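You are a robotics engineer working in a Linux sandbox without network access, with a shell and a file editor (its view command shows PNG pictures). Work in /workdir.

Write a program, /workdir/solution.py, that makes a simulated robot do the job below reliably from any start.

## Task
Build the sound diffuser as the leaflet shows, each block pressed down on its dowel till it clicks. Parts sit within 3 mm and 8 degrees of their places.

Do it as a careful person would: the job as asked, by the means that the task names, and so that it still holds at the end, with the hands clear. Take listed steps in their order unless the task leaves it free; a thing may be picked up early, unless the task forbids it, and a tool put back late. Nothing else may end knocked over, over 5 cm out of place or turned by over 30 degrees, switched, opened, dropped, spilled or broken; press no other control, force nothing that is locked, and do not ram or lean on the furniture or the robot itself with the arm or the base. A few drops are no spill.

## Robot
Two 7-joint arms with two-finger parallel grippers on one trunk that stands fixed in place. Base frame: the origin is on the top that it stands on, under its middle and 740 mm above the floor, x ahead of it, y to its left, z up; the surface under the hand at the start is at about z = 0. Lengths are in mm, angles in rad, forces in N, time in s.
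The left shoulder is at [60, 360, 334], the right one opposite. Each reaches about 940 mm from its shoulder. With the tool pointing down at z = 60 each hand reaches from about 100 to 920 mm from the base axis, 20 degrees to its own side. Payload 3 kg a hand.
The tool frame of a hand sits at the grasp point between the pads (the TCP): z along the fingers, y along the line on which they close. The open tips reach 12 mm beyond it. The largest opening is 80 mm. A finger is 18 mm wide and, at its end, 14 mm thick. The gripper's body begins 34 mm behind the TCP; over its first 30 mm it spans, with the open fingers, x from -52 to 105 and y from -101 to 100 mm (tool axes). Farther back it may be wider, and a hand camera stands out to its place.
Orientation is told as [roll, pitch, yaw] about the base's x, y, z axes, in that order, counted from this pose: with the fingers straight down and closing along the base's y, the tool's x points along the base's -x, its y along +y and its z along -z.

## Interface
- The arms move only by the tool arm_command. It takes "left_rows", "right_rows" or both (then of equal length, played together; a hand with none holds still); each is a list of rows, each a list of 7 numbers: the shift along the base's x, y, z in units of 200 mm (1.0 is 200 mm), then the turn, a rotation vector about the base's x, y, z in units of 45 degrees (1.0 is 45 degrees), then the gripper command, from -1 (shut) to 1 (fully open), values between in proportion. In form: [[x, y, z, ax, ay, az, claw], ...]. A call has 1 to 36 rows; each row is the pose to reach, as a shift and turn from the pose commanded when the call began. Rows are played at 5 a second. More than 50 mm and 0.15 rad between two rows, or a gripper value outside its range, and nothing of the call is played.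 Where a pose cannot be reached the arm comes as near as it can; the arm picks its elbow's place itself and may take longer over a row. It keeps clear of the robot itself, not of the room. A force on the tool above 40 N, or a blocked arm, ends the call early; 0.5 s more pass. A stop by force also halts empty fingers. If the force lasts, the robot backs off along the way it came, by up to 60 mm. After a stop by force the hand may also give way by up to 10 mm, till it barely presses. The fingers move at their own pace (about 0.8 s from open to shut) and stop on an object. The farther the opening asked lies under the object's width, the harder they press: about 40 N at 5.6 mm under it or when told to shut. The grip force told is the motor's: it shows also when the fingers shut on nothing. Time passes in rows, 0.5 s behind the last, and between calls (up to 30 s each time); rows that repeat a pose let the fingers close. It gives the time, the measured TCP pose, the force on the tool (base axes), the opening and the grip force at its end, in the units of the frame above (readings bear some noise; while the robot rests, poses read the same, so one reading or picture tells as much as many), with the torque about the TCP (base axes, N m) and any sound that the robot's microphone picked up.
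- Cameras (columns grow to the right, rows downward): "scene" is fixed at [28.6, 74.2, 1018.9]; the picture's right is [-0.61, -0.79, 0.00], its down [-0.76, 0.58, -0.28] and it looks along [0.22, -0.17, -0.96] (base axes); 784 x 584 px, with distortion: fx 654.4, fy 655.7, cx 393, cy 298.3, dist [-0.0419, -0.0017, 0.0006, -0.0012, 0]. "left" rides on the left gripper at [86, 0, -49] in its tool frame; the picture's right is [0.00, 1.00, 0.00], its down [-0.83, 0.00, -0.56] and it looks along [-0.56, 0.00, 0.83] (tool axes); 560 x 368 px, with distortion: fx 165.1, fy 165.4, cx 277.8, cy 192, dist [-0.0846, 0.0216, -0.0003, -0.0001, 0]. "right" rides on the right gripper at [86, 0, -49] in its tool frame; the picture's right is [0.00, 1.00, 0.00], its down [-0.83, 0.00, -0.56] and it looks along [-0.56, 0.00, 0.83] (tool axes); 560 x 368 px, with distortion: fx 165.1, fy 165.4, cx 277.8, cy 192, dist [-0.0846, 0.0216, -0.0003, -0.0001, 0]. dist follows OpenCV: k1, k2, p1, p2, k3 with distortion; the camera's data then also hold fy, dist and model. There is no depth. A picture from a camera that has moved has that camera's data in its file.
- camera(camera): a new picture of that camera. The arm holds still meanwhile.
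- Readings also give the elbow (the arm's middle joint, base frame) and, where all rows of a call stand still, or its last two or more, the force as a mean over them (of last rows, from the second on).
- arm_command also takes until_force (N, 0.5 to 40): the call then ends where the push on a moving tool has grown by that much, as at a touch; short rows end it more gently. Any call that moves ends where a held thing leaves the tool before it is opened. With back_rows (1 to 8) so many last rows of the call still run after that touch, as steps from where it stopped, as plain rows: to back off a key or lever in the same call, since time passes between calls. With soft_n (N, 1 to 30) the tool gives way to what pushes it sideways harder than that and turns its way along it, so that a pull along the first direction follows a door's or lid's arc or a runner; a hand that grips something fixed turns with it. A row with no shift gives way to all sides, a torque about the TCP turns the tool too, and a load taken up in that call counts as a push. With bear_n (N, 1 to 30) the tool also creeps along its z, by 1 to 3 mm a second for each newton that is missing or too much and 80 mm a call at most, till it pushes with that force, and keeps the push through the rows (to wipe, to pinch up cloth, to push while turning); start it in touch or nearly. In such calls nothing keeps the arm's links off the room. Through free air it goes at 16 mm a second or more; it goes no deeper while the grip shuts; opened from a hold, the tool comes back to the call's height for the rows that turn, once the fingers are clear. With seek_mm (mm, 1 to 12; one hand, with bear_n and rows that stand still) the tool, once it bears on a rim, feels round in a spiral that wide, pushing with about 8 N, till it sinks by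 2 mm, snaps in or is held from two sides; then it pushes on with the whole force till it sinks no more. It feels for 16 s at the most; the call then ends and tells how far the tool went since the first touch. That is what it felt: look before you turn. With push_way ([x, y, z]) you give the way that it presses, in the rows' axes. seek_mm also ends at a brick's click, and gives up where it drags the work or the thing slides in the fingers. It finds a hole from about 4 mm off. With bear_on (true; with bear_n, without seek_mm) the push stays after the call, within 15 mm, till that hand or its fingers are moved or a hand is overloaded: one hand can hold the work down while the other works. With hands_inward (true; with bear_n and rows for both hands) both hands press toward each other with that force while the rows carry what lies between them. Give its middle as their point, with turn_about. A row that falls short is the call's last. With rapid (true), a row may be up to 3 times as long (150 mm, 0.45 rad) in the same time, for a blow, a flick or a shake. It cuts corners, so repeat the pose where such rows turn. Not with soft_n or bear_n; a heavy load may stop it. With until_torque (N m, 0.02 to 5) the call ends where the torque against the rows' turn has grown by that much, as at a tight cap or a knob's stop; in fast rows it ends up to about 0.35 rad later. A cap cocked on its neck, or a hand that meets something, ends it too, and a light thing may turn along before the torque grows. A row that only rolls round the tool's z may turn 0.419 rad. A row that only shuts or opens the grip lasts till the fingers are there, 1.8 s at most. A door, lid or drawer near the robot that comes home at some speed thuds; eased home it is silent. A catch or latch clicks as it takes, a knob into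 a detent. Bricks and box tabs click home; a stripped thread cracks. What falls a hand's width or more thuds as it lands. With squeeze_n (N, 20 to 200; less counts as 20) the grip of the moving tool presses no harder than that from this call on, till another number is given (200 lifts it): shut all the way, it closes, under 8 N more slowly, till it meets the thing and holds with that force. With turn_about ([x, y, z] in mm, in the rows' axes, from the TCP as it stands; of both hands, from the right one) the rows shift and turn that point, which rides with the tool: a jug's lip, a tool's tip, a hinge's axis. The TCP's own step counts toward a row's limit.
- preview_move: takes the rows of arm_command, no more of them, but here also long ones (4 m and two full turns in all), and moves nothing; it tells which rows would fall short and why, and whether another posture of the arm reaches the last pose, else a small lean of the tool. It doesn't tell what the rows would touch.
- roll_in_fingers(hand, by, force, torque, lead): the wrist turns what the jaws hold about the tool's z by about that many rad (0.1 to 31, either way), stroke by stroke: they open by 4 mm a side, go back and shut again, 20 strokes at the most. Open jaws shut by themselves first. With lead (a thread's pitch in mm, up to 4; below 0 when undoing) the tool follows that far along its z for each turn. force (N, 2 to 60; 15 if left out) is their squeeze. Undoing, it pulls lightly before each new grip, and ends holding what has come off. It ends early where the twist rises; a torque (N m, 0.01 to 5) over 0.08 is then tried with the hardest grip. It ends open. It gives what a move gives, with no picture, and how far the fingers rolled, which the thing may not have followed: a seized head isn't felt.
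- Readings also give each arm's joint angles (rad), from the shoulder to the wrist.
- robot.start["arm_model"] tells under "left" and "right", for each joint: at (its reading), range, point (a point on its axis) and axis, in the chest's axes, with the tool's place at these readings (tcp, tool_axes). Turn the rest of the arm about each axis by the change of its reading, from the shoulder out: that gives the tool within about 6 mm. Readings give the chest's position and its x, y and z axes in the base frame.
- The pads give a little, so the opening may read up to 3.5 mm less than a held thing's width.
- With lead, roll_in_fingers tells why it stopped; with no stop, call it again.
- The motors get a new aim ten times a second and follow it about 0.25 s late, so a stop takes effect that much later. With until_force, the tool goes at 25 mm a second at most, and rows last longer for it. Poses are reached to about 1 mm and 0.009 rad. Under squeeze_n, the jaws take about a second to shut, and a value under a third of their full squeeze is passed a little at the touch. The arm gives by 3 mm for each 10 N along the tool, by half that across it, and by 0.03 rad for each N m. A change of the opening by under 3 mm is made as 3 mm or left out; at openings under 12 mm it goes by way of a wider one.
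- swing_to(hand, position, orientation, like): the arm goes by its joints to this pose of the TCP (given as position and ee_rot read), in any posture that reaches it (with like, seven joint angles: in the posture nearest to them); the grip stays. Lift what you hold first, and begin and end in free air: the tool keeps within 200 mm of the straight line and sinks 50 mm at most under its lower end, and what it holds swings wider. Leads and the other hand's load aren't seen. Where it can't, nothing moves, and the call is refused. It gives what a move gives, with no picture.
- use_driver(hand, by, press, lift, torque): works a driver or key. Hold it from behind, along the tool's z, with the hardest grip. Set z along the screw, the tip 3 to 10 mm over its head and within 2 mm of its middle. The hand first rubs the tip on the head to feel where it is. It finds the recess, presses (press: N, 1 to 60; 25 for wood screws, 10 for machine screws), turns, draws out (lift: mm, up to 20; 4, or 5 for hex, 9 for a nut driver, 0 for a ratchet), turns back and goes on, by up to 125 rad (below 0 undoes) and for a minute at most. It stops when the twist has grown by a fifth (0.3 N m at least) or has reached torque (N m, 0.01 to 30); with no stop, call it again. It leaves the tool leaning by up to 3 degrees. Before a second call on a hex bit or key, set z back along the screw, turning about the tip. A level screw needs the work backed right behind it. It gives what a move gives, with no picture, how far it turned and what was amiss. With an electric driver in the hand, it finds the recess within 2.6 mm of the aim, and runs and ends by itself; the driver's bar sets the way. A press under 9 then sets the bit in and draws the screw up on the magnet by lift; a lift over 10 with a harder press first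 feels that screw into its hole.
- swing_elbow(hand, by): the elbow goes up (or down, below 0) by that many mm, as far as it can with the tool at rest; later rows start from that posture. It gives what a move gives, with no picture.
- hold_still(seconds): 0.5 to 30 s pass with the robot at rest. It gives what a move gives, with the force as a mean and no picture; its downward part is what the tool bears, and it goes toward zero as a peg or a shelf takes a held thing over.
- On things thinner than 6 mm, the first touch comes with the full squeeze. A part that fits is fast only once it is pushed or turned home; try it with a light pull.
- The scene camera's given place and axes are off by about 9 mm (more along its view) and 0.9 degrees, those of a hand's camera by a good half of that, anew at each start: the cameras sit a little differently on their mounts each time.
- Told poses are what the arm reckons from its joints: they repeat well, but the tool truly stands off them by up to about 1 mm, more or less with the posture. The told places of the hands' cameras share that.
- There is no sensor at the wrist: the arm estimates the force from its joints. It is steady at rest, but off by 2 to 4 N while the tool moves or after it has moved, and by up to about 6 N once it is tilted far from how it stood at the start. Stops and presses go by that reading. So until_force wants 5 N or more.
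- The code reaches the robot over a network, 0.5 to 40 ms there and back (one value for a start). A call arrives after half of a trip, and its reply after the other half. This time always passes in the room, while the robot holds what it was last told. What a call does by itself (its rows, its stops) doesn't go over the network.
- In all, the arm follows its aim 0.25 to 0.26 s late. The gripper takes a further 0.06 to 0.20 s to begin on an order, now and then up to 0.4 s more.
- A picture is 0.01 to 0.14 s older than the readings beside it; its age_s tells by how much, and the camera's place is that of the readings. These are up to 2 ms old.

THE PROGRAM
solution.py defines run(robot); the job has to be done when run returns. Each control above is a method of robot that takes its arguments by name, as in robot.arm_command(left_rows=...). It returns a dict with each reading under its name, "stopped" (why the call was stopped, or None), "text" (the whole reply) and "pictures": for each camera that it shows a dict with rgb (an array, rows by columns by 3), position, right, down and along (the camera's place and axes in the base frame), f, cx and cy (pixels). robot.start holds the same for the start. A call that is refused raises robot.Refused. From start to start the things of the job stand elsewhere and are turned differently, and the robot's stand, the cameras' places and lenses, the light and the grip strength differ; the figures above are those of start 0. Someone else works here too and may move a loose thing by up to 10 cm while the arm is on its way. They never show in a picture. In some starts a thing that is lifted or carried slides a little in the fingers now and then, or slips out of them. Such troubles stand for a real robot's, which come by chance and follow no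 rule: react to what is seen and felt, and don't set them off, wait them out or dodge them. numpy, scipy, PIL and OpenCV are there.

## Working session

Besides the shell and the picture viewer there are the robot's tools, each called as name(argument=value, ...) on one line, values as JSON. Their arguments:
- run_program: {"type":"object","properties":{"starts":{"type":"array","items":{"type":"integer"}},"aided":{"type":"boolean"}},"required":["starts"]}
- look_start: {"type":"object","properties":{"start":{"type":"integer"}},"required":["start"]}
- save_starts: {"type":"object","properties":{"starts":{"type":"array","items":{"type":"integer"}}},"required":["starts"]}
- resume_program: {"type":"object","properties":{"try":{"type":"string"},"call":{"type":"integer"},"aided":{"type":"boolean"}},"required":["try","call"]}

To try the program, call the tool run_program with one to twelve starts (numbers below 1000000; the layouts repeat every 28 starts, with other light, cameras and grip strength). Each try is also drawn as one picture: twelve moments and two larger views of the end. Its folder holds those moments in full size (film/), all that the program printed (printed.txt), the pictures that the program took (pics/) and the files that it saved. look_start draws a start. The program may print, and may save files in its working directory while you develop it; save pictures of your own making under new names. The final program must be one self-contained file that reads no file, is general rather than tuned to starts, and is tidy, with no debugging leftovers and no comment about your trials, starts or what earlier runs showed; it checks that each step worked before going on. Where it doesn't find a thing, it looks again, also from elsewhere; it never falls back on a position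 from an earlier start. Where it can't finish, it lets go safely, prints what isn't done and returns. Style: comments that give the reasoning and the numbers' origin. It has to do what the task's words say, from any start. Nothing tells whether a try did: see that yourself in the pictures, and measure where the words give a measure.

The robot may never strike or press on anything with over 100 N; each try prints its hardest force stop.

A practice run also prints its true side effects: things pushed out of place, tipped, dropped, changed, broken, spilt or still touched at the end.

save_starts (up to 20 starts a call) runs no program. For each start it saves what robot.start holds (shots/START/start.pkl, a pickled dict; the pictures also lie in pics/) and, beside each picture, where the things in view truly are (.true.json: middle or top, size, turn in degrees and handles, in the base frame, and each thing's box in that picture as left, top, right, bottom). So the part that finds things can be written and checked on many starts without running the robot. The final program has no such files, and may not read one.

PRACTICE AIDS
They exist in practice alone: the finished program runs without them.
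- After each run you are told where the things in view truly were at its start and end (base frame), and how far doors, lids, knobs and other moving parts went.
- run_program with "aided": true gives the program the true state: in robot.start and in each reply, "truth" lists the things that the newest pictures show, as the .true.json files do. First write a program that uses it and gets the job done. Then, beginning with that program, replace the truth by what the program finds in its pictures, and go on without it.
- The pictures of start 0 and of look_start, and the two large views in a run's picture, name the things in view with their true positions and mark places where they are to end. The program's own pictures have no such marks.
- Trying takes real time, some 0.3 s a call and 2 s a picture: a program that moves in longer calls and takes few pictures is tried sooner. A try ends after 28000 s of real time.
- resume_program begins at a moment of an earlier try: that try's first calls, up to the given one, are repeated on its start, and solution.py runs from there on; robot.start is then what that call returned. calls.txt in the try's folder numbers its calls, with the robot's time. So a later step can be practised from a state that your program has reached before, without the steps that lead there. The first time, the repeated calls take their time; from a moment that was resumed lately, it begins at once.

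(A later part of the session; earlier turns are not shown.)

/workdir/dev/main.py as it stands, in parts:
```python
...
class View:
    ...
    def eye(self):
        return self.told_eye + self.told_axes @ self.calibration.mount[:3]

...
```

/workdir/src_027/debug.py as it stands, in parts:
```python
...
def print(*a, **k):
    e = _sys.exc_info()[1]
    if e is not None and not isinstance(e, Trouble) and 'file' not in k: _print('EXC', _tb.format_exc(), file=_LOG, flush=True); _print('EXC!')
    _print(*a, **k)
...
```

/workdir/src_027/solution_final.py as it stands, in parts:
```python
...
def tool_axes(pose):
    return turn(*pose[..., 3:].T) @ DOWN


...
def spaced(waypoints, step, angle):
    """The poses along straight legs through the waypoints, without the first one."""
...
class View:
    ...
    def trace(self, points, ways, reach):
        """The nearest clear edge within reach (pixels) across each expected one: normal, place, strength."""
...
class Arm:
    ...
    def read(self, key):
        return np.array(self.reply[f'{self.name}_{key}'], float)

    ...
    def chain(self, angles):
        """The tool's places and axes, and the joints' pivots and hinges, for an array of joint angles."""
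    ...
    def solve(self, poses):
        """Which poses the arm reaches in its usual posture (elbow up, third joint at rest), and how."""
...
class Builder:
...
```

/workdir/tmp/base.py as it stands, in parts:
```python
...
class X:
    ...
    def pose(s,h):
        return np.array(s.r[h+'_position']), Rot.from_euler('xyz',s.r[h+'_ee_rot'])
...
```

```bash
cd /workdir/dev; cat > ik2.py <<'E'
from ik1 import *
import glob
def track2(arm,q,poses):
    out=[]
    for p in poses:
        W=tool_axes(p)
        for _ in range(2):
            tcp,axes,piv,h=arm.chain(q[None])
            miss=np.r_[(p[:3]-tcp[0])/300,Rotation.from_matrix(W@axes[0].T).as_rotvec()]
            J=np.c_[np.cross(h[0],tcp[0]-piv[0])/300,h[0]].T
            lim=arm.limits.copy(); lim[:,2]=-2.48,2.48
            dq=J.T@np.linalg.solve(J@J.T+1e-3*np.eye(6),miss)
            if abs(q[2]+dq[2])>2.48: J[:,2]=0; dq=J.T@np.linalg.solve(J@J.T+1e-3*np.eye(6),miss)
            q=np.clip(q+dq,*lim)
        seg=np.linspace(piv[0,3],piv[0,4],12)
        out.append((np.linalg.norm(seg[:,:2],axis=1).min(),q[2],*p))
    return q,out
def plays(run):
    L=open(f'../runs/{run}/trace.txt').read().split('\n'); ev=[]
    for i,l in enumerate(L):
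        if m:=re.match(r'\s+([\d.]+) ([lr]) \d+ \[([^]]*)\]',l):
            look=L[i+1].strip().startswith('pic') and 'look_from_any' in L[i+1]
            ev.append(('play',m[2],np.array(m[3].split(),float),look or L[i-1].startswith('MOVE')))
        elif m:=re.match(r'\s+swing (l|r)\w+ \[[^]]*\] \[([^]]*)\]',l): ev.append(('swing',m[1],np.array(m[2].split(),float),0))
    return ev
B=Builder(Fake); A={a.name[0]:a for a in B.arms}
c,thr=map(float,sys.argv[1:3])
for run in sys.argv[3:]:
    q={};pose={};rec=[];n=0
    for k,a,v,free in plays(run):
        arm=A[a]
        if k=='swing': q[a]=v; pose[a]=arm.gate.copy(); continue
        if a not in q: continue
        if free and abs(q[a][0]-q[a][2]-c)>thr:
            hub=np.array([330,-arm.side*60,320,-arm.side*1.0,0,0]); n+=1
            _,o=track2(arm,q[a],spaced([pose[a],hub],40,.26)); rec+=o
            u=arm.solve(hub[None])[1][0]; d=(u[0]-c)/2; q[a]=u+[-d,0,d,0,0,0,0]; pose[a]=hub
        q[a],o=track2(arm,q[a],spaced([pose[a],v],40,.26)); rec+=o; pose[a]=v
    R=np.array(rec); k=R[:,0].argmin()
    print(run,'resets',n,'max j3 %.2f min %.2f'%(R[:,1].max(),R[:,1].min()),'nearest',R[k],flush=True)
E
R=$(ls ../runs | grep ^026); (python ik2.py 0.4 99 $R > /tmp/a.txt &  python ik2.py 0.4 0.7 $R > /tmp/b.txt; wait); cat /tmp/a.txt /tmp/b.txt; python - <<'E'
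from o1 import *
B=Builder(Fake)
for arm in B.arms:
  for hub in ([330,60,320],[320,60,320],[300,60,330],[300,100,330],[300,100,350],[310,80,300]):
    print(arm.name,hub,arm.solve(np.array([[hub[0],-arm.side*hub[1],hub[2],-arm.side*1.0,0,0]]))[1].round(2).tolist())
E
```

```text
026_start30 resets 0 max j3 2.48 min -0.19 nearest [  2.55   2.17  58.73 179.67 159.84   1.33   0.    -0.25]
026_start33 resets 0 max j3 2.47 min -1.22 nearest [  0.44   2.06 152.59 115.42 151.18   1.73   0.     0.6 ]
026_start37 resets 0 max j3 2.48 min -0.89 nearest [  3.73   2.01 135.91 204.66 147.     1.46   0.     0.  ]
026_start38 resets 0 max j3 2.48 min -0.42 nearest [ 39.64   1.95 242.91 301.86 270.29   0.52   0.     0.  ]
026_start42 resets 0 max j3 2.48 min -0.79 nearest [  24.14    1.97  212.2  -244.26  186.68    0.52    0.      0.  ]
026_start43 resets 0 max j3 2.47 min -0.78 nearest [  25.83    0.41   29.41 -119.23  228.12   -2.09    0.      0.44]
026_start47 resets 0 max j3 2.48 min -0.42 nearest [ 11.9    2.44 181.59 182.56  41.79   0.61   0.01  -0.35]
026_start48 resets 0 max j3 2.48 min -0.83 nearest [   3.68    2.4     1.79 -143.84  181.17   -3.43    0.      0.06]
026_start51 resets 0 max j3 2.48 min -0.37 nearest [ 49.15   2.47 223.42 212.15  29.68   3.58  -0.    -0.  ]
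026_start53 resets 0 max j3 2.48 min 0.02 nearest [  4.96   2.29  64.5  145.12  80.92   0.93   0.     0.  ]
026_start56 resets 0 max j3 2.47 min -1.94 nearest [ 59.56   2.47 203.98 145.12  28.3    0.14   0.     0.  ]
026_start60 resets 0 max j3 2.47 min -0.20 nearest [  32.84    0.97    5.27 -120.08  228.41   -2.09    0.      0.44]
026_start30 resets 11 max j3 2.37 min -0.62 nearest [  69.16    0.4   200.49 -164.    177.45   -3.14    0.      1.05]
026_start33 resets 56 max j3 2.47 min -1.60 nearest [   5.2     0.83 -120.16  218.77  205.41    2.99    0.      0.  ]
026_start37 resets 16 max j3 2.36 min -0.88 nearest [ 86.66   0.49  89.85 138.48 191.21   2.09   0.     0.  ]
026_start38 resets 16 max j3 2.47 min -0.42 nearest [  55.75    0.5    89.02 -148.45  149.89   -2.09    0.     -0.52]
026_start42 resets 20 max j3 1.99 min -0.87 nearest [  6.45   0.62 -26.52 139.17 191.98   2.62   0.     0.  ]
026_start43 resets 16 max j3 1.06 min -0.78 nearest [  24.01    0.33   29.41 -119.23  228.12   -2.09    0.      0.44]
026_start47 resets 24 max j3 2.47 min -1.96 nearest [ 52.87   0.45 364.59 111.28 148.96   1.39   0.     0.  ]
026_start48 resets 24 max j3 2.47 min -1.12 nearest [   2.03    0.81  -76.09 -149.46  217.2    -2.04    0.      0.4 ]
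026_start51 resets 13 max j3 2.44 min -0.36 nearest [ 69.25  -0.14 192.63 136.65  34.11   3.14  -0.     0.87]
026_start53 resets 14 max j3 2.47 min -0.44 nearest [ 79.7    0.56  64.63 144.89 147.     0.92   0.     0.  ]
026_start56 resets 15 max j3 2.17 min -1.05 nearest [  87.02    0.49   81.14 -128.33  147.     -3.67   -0.     -0.  ]
026_start60 resets 13 max j3 2.29 min -0.30 nearest [  24.09    0.8     5.27 -120.08  228.41   -2.09    0.      0.44]
right [330, 60, 320] [[1.0, -0.13, 0.0, 2.25, -0.0, 1.02, -0.0]]
right [320, 60, 320] [[1.02, -0.15, 0.0, 2.27, -0.0, 1.02, 0.02]]
right [300, 60, 330] [[1.05, -0.19, 0.0, 2.29, -0.0, 1.04, 0.05]]
right [300, 100, 330] [[1.09, -0.08, 0.0, 2.17, -0.0, 1.05, 0.09]]
right [300, 100, 350] [[1.09, -0.1, 0.0, 2.14, -0.0, 1.1, 0.09]]
right [310, 80, 300] [[1.05, -0.09, 0.0, 2.26, -0.0, 0.97, 0.05]]
left [330, 60, 320] [[1.0, -0.13, 0.0, 2.25, 0.0, 1.02, -0.0]]
left [320, 60, 320] [[1.02, -0.15, 0.0, 2.27, 0.0, 1.02, 0.02]]
left [300, 60, 330] [[1.05, -0.19, 0.0, 2.29, 0.0, 1.04, 0.05]]
left [300, 100, 330] [[1.09, -0.08, 0.0, 2.17, 0.0, 1.05, 0.09]]
left [300, 100, 350] [[1.09, -0.1, 0.0, 2.14, 0.0, 1.1, 0.09]]
left [310, 80, 300] [[1.05, -0.09, 0.0, 2.26, 0.0, 0.97, 0.05]]
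```

resume_program(try="026_start38", call=252)

```text
start 38: the program ran to its end; ended at 484 s after 2 calls; force stops 0; side effects: none; picture: runs/029_start38/film.png
truly, at the start (base frame, mm): diffuser backboard middle [274.0, -58.0, 17.0], turned -91.0 degrees; pale wooden block middle [126.0, 229.0, 13.0], turned -7.0 degrees; pale wooden block middle [210.0, -250.0, 17.0], turned -87.0 degrees; pale wooden block middle [125.0, 95.0, 13.0], turned -67.0 degrees; pale wooden block middle [210.0, -325.0, 17.0], turned -88.0 degrees; honey wooden block middle [210.0, -400.0, 29.0], turned -89.0 degrees; honey wooden block middle [195.0, 191.0, 23.0], turned -79.0 degrees; honey wooden block middle [285.0, -250.0, 29.0], turned -86.0 degrees; honey wooden block middle [285.0, 270.0, 29.0], turned -92.0 degrees; honey wooden block middle [285.0, 195.0, 29.0], turned -92.0 degrees; red wooden block middle [285.0, -325.0, 42.0], turned -86.0 degrees; red wooden block middle [285.0, 120.0, 42.0], turned -93.0 degrees; red wooden block middle [285.0, -400.0, 42.0], turned -89.0 degrees; red wooden block middle [360.0, -250.0, 42.0], turned -88.0 degrees; dark wooden block middle [360.0, 270.0, 54.0], turned -94.0 degrees; dark wooden block middle [360.0, -325.0, 54.0], turned -87.0 degrees
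truly, at the end (base frame, mm): diffuser backboard middle [274.0, -59.0, 17.0], turned -91.0 degrees; pale wooden block middle [340.0, -61.0, 33.0], turned -1.0 degrees; pale wooden block middle [299.0, -138.0, 33.0], turned -92.0 degrees; pale wooden block middle [263.0, 19.0, 33.0], turned -1.0 degrees; honey wooden block middle [210.0, -400.0, 29.0], turned -89.0 degrees; honey wooden block middle [81.0, -162.0, 19.0], turned 60.0 degrees; honey wooden block middle [285.0, -250.0, 29.0], turned -86.0 degrees; honey wooden block middle [285.0, 270.0, 29.0], turned -92.0 degrees; honey wooden block middle [285.0, 195.0, 29.0], turned -92.0 degrees; red wooden block middle [464.0, 232.0, 38.0], turned 60.0 degrees; red wooden block middle [285.0, 120.0, 42.0], turned -93.0 degrees; red wooden block middle [285.0, -400.0, 42.0], turned -89.0 degrees; red wooden block middle [360.0, -250.0, 42.0], turned -88.0 degrees; dark wooden block middle [360.0, 270.0, 54.0], turned -94.0 degrees; dark wooden block middle [360.0, -325.0, 54.0], turned -87.0 degrees; dark wooden block middle [360.0, 195.0, 54.0], turned -90.0 degrees
time: 483.9
left_position: [91.3, -149.4, 59.4]
left_ee_rot: [0.002, -0.522, -2.086]
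left_contact_force: [0.8, -3.4, 1.0]
left_ft_torque: [0.33, -0.04, -0.28]
left_gripper_width: 53.6
left_grip_force: 0.1
left_joint angles: [0.684, 0.609, 0.682, 2.548, -0.093, -0.255, -0.785]
left_elbow: [208.0, 172.0, 556.9]
right_position: [50.4, -1034.8, 359.6]
right_ee_rot: [0.065, 0.009, -1.583]
right_contact_force: [-1.5, -1.7, 0.2]
right_ft_torque: [0.14, -0.14, -0.03]
right_gripper_width: 79.6
right_grip_force: 0.1
right_joint angles: [-1.752, 0.396, 0.187, 1.461, -0.007, 1.297, 0.005]
right_elbow: [39.2, -555.9, 594.0]
left joints allow a turn about the tool's z of: [4.189, -0.175]
the left forearm leant on something, up to 32 N
chest position: [0.1, 0.1, 334.1]
chest axes: [[1.0, 0.0, 0.0], [0.0, 1.0, 0.0], [0.0, 0.0, 1.0]]
stops so far: 1
stopped in row 3 (left hand): the arm was blocked (forearm on the robot's body); the commanded pose is now the measured one
```

resume_program(try="027_start69", call=376)

```text
start 69: the program ran to its end; ended at 717 s after 2 calls; force stops 0; side effects: none; picture: runs/030_start69/film.png
truly, at the start (base frame, mm): diffuser backboard middle [258.0, 27.0, 17.0], turned -90.0 degrees; pale wooden block middle [228.0, 359.0, 17.0], turned -90.0 degrees; pale wooden block middle [210.0, -150.0, 17.0], turned -87.0 degrees; pale wooden block middle [214.0, 271.0, 17.0], turned 67.0 degrees; pale wooden block middle [210.0, -225.0, 17.0], turned -88.0 degrees; honey wooden block middle [210.0, -300.0, 29.0], turned -89.0 degrees; honey wooden block middle [285.0, -150.0, 29.0], turned -86.0 degrees; honey wooden block middle [285.0, 370.0, 29.0], turned -92.0 degrees; honey wooden block middle [285.0, 295.0, 29.0], turned -92.0 degrees; red wooden block middle [285.0, -225.0, 42.0], turned -86.0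 degrees; red wooden block middle [285.0, 220.0, 42.0], turned -93.0 degrees; red wooden block middle [285.0, -300.0, 42.0], turned -89.0 degrees; red wooden block middle [360.0, -150.0, 42.0], turned -88.0 degrees; dark wooden block middle [360.0, 370.0, 54.0], turned -94.0 degrees; dark wooden block middle [360.0, -225.0, 54.0], turned -87.0 degrees; dark wooden block middle [360.0, 295.0, 54.0], turned -90.0 degrees
truly, at the end (base frame, mm): diffuser backboard middle [258.0, 27.0, 17.0], turned -90.0 degrees; pale wooden block middle [285.0, -51.0, 33.0], turned 0.0 degrees; pale wooden block middle [246.0, 104.0, 33.0], turned 1.0 degrees; pale wooden block middle [324.0, 27.0, 33.0], turned -90.0 degrees; honey wooden block middle [210.0, -300.0, 29.0], turned -89.0 degrees; honey wooden block middle [91.0, -165.0, 19.0], turned 90.0 degrees; honey wooden block middle [285.0, -150.0, 29.0], turned -86.0 degrees; honey wooden block middle [285.0, 370.0, 29.0], turned -92.0 degrees; honey wooden block middle [285.0, 295.0, 29.0], turned -92.0 degrees; red wooden block middle [489.0, -224.0, 38.0], turned -60.0 degrees; red wooden block middle [536.0, -310.0, 38.0], turned 150.0 degrees; red wooden block middle [285.0, -300.0, 42.0], turned -89.0 degrees; red wooden block middle [360.0, -150.0, 42.0], turned -88.0 degrees; dark wooden block middle [438.0, -298.0, 50.0], turned -150.0 degrees; dark wooden block middle [360.0, -225.0, 54.0], turned -87.0 degrees; dark wooden block middle [360.0, 295.0, 54.0], turned -90.0 degrees
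time: 717.4
left_position: [92.2, -146.6, 150.5]
left_ee_rot: [-0.002, -0.525, -1.574]
left_contact_force: [0.4, -1.1, -2.9]
left_ft_torque: [0.09, -0.25, -0.12]
left_gripper_width: 53.7
left_grip_force: 0.1
left_joint angles: [1.335, 0.187, 0.113, 2.663, -0.208, -0.234, 0.08]
left_elbow: [84.0, 221.9, 629.0]
right_position: [61.5, -1037.1, 359.0]
right_ee_rot: [-0.007, 0.007, -1.566]
right_contact_force: [-1.3, -1.2, 0.0]
right_ft_torque: [0.16, -0.12, -0.24]
right_gripper_width: 79.4
right_grip_force: 0.1
right_joint angles: [-1.553, 0.398, -0.017, 1.452, -0.002, 1.299, -0.002]
right_elbow: [61.9, -559.1, 593.0]
left joints allow a turn about the tool's z of: [4.887, 0.0]
chest position: [0.1, -0.1, 333.9]
chest axes: [[1.0, 0.0, 0.0], [0.0, 1.0, 0.0], [0.0, 0.0, 1.0]]
stops so far: 1
```

resume_program(try="027_start69", call=58)

```text
start 69: the program ran to its end; ended at 121 s after 2 calls; force stops 0; side effects: df block01 is still touched; picture: runs/031_start69/film.png
truly, at the start (base frame, mm): diffuser backboard middle [258.0, 27.0, 17.0], turned -90.0 degrees; pale wooden block middle [228.0, 359.0, 17.0], turned -90.0 degrees; pale wooden block middle [210.0, -150.0, 17.0], turned -87.0 degrees; pale wooden block middle [214.0, 271.0, 17.0], turned 67.0 degrees; pale wooden block middle [210.0, -225.0, 17.0], turned -88.0 degrees; honey wooden block middle [210.0, -300.0, 29.0], turned -89.0 degrees; honey wooden block middle [285.0, -150.0, 29.0], turned -86.0 degrees; honey wooden block middle [285.0, 370.0, 29.0], turned -92.0 degrees; honey wooden block middle [285.0, 295.0, 29.0], turned -92.0 degrees; red wooden block middle [285.0, -225.0, 42.0], turned -86.0 degrees; red wooden block middle [285.0, 220.0, 42.0], turned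 -93.0 degrees; red wooden block middle [285.0, -300.0, 42.0], turned -89.0 degrees; red wooden block middle [360.0, -150.0, 42.0], turned -88.0 degrees; dark wooden block middle [360.0, 370.0, 54.0], turned -94.0 degrees; dark wooden block middle [360.0, -225.0, 54.0], turned -87.0 degrees; dark wooden block middle [360.0, 295.0, 54.0], turned -90.0 degrees
truly, at the end (base frame, mm): diffuser backboard middle [258.0, 27.0, 17.0], turned -90.0 degrees; pale wooden block middle [228.0, 359.0, 17.0], turned -90.0 degrees; pale wooden block middle [234.0, -167.0, 17.0], turned -85.0 degrees; pale wooden block middle [214.0, 271.0, 17.0], turned 67.0 degrees; pale wooden block middle [210.0, -225.0, 17.0], turned -88.0 degrees; honey wooden block middle [210.0, -300.0, 29.0], turned -89.0 degrees; honey wooden block middle [47.0, 186.0, 19.0], turned 59.0 degrees; honey wooden block middle [285.0, -150.0, 29.0], turned -86.0 degrees; honey wooden block middle [285.0, 370.0, 29.0], turned -92.0 degrees; honey wooden block middle [285.0, 295.0, 29.0], turned -92.0 degrees; red wooden block middle [285.0, -225.0, 42.0], turned -86.0 degrees; red wooden block middle [285.0, 220.0, 42.0], turned -93.0 degrees; red wooden block middle [360.0, -150.0, 42.0], turned -88.0 degrees; dark wooden block middle [360.0, 370.0, 54.0], turned -94.0 degrees; dark wooden block middle [360.0, -225.0, 54.0], turned -87.0 degrees; dark wooden block middle [360.0, 295.0, 54.0], turned -90.0 degrees
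time: 120.5
left_position: [208.9, -149.5, 41.1]
left_ee_rot: [0.005, 0.004, -3.081]
left_contact_force: [-1.5, -1.3, -1.4]
left_ft_torque: [0.12, -0.37, -0.17]
left_gripper_width: 53.9
left_grip_force: 0.5
left_joint angles: [0.401, 0.738, 0.815, 2.19, -0.983, 0.63, -1.136]
left_elbow: [271.0, 204.9, 530.0]
right_position: [31.7, -1023.6, 365.1]
right_ee_rot: [0.186, 0.011, -1.604]
right_contact_force: [-0.3, -0.6, -0.5]
right_ft_torque: [0.23, 0.0, -0.13]
right_gripper_width: 80.1
right_grip_force: 0.1
right_joint angles: [-2.018, 0.387, 0.433, 1.501, 0.028, 1.299, -0.016]
right_elbow: [9.9, -545.1, 598.0]
left joints allow a turn about the tool's z of: [2.618, -4.363]
chest position: [0.1, -0.1, 333.9]
chest axes: [[1.0, 0.0, 0.0], [0.0, 1.0, 0.0], [0.0, 0.0, 1.0]]
stopped in row 5 (left hand): the force on the tool changed by as much as was asked; the commanded pose now lies on the row's line, as far along as the tool got
```

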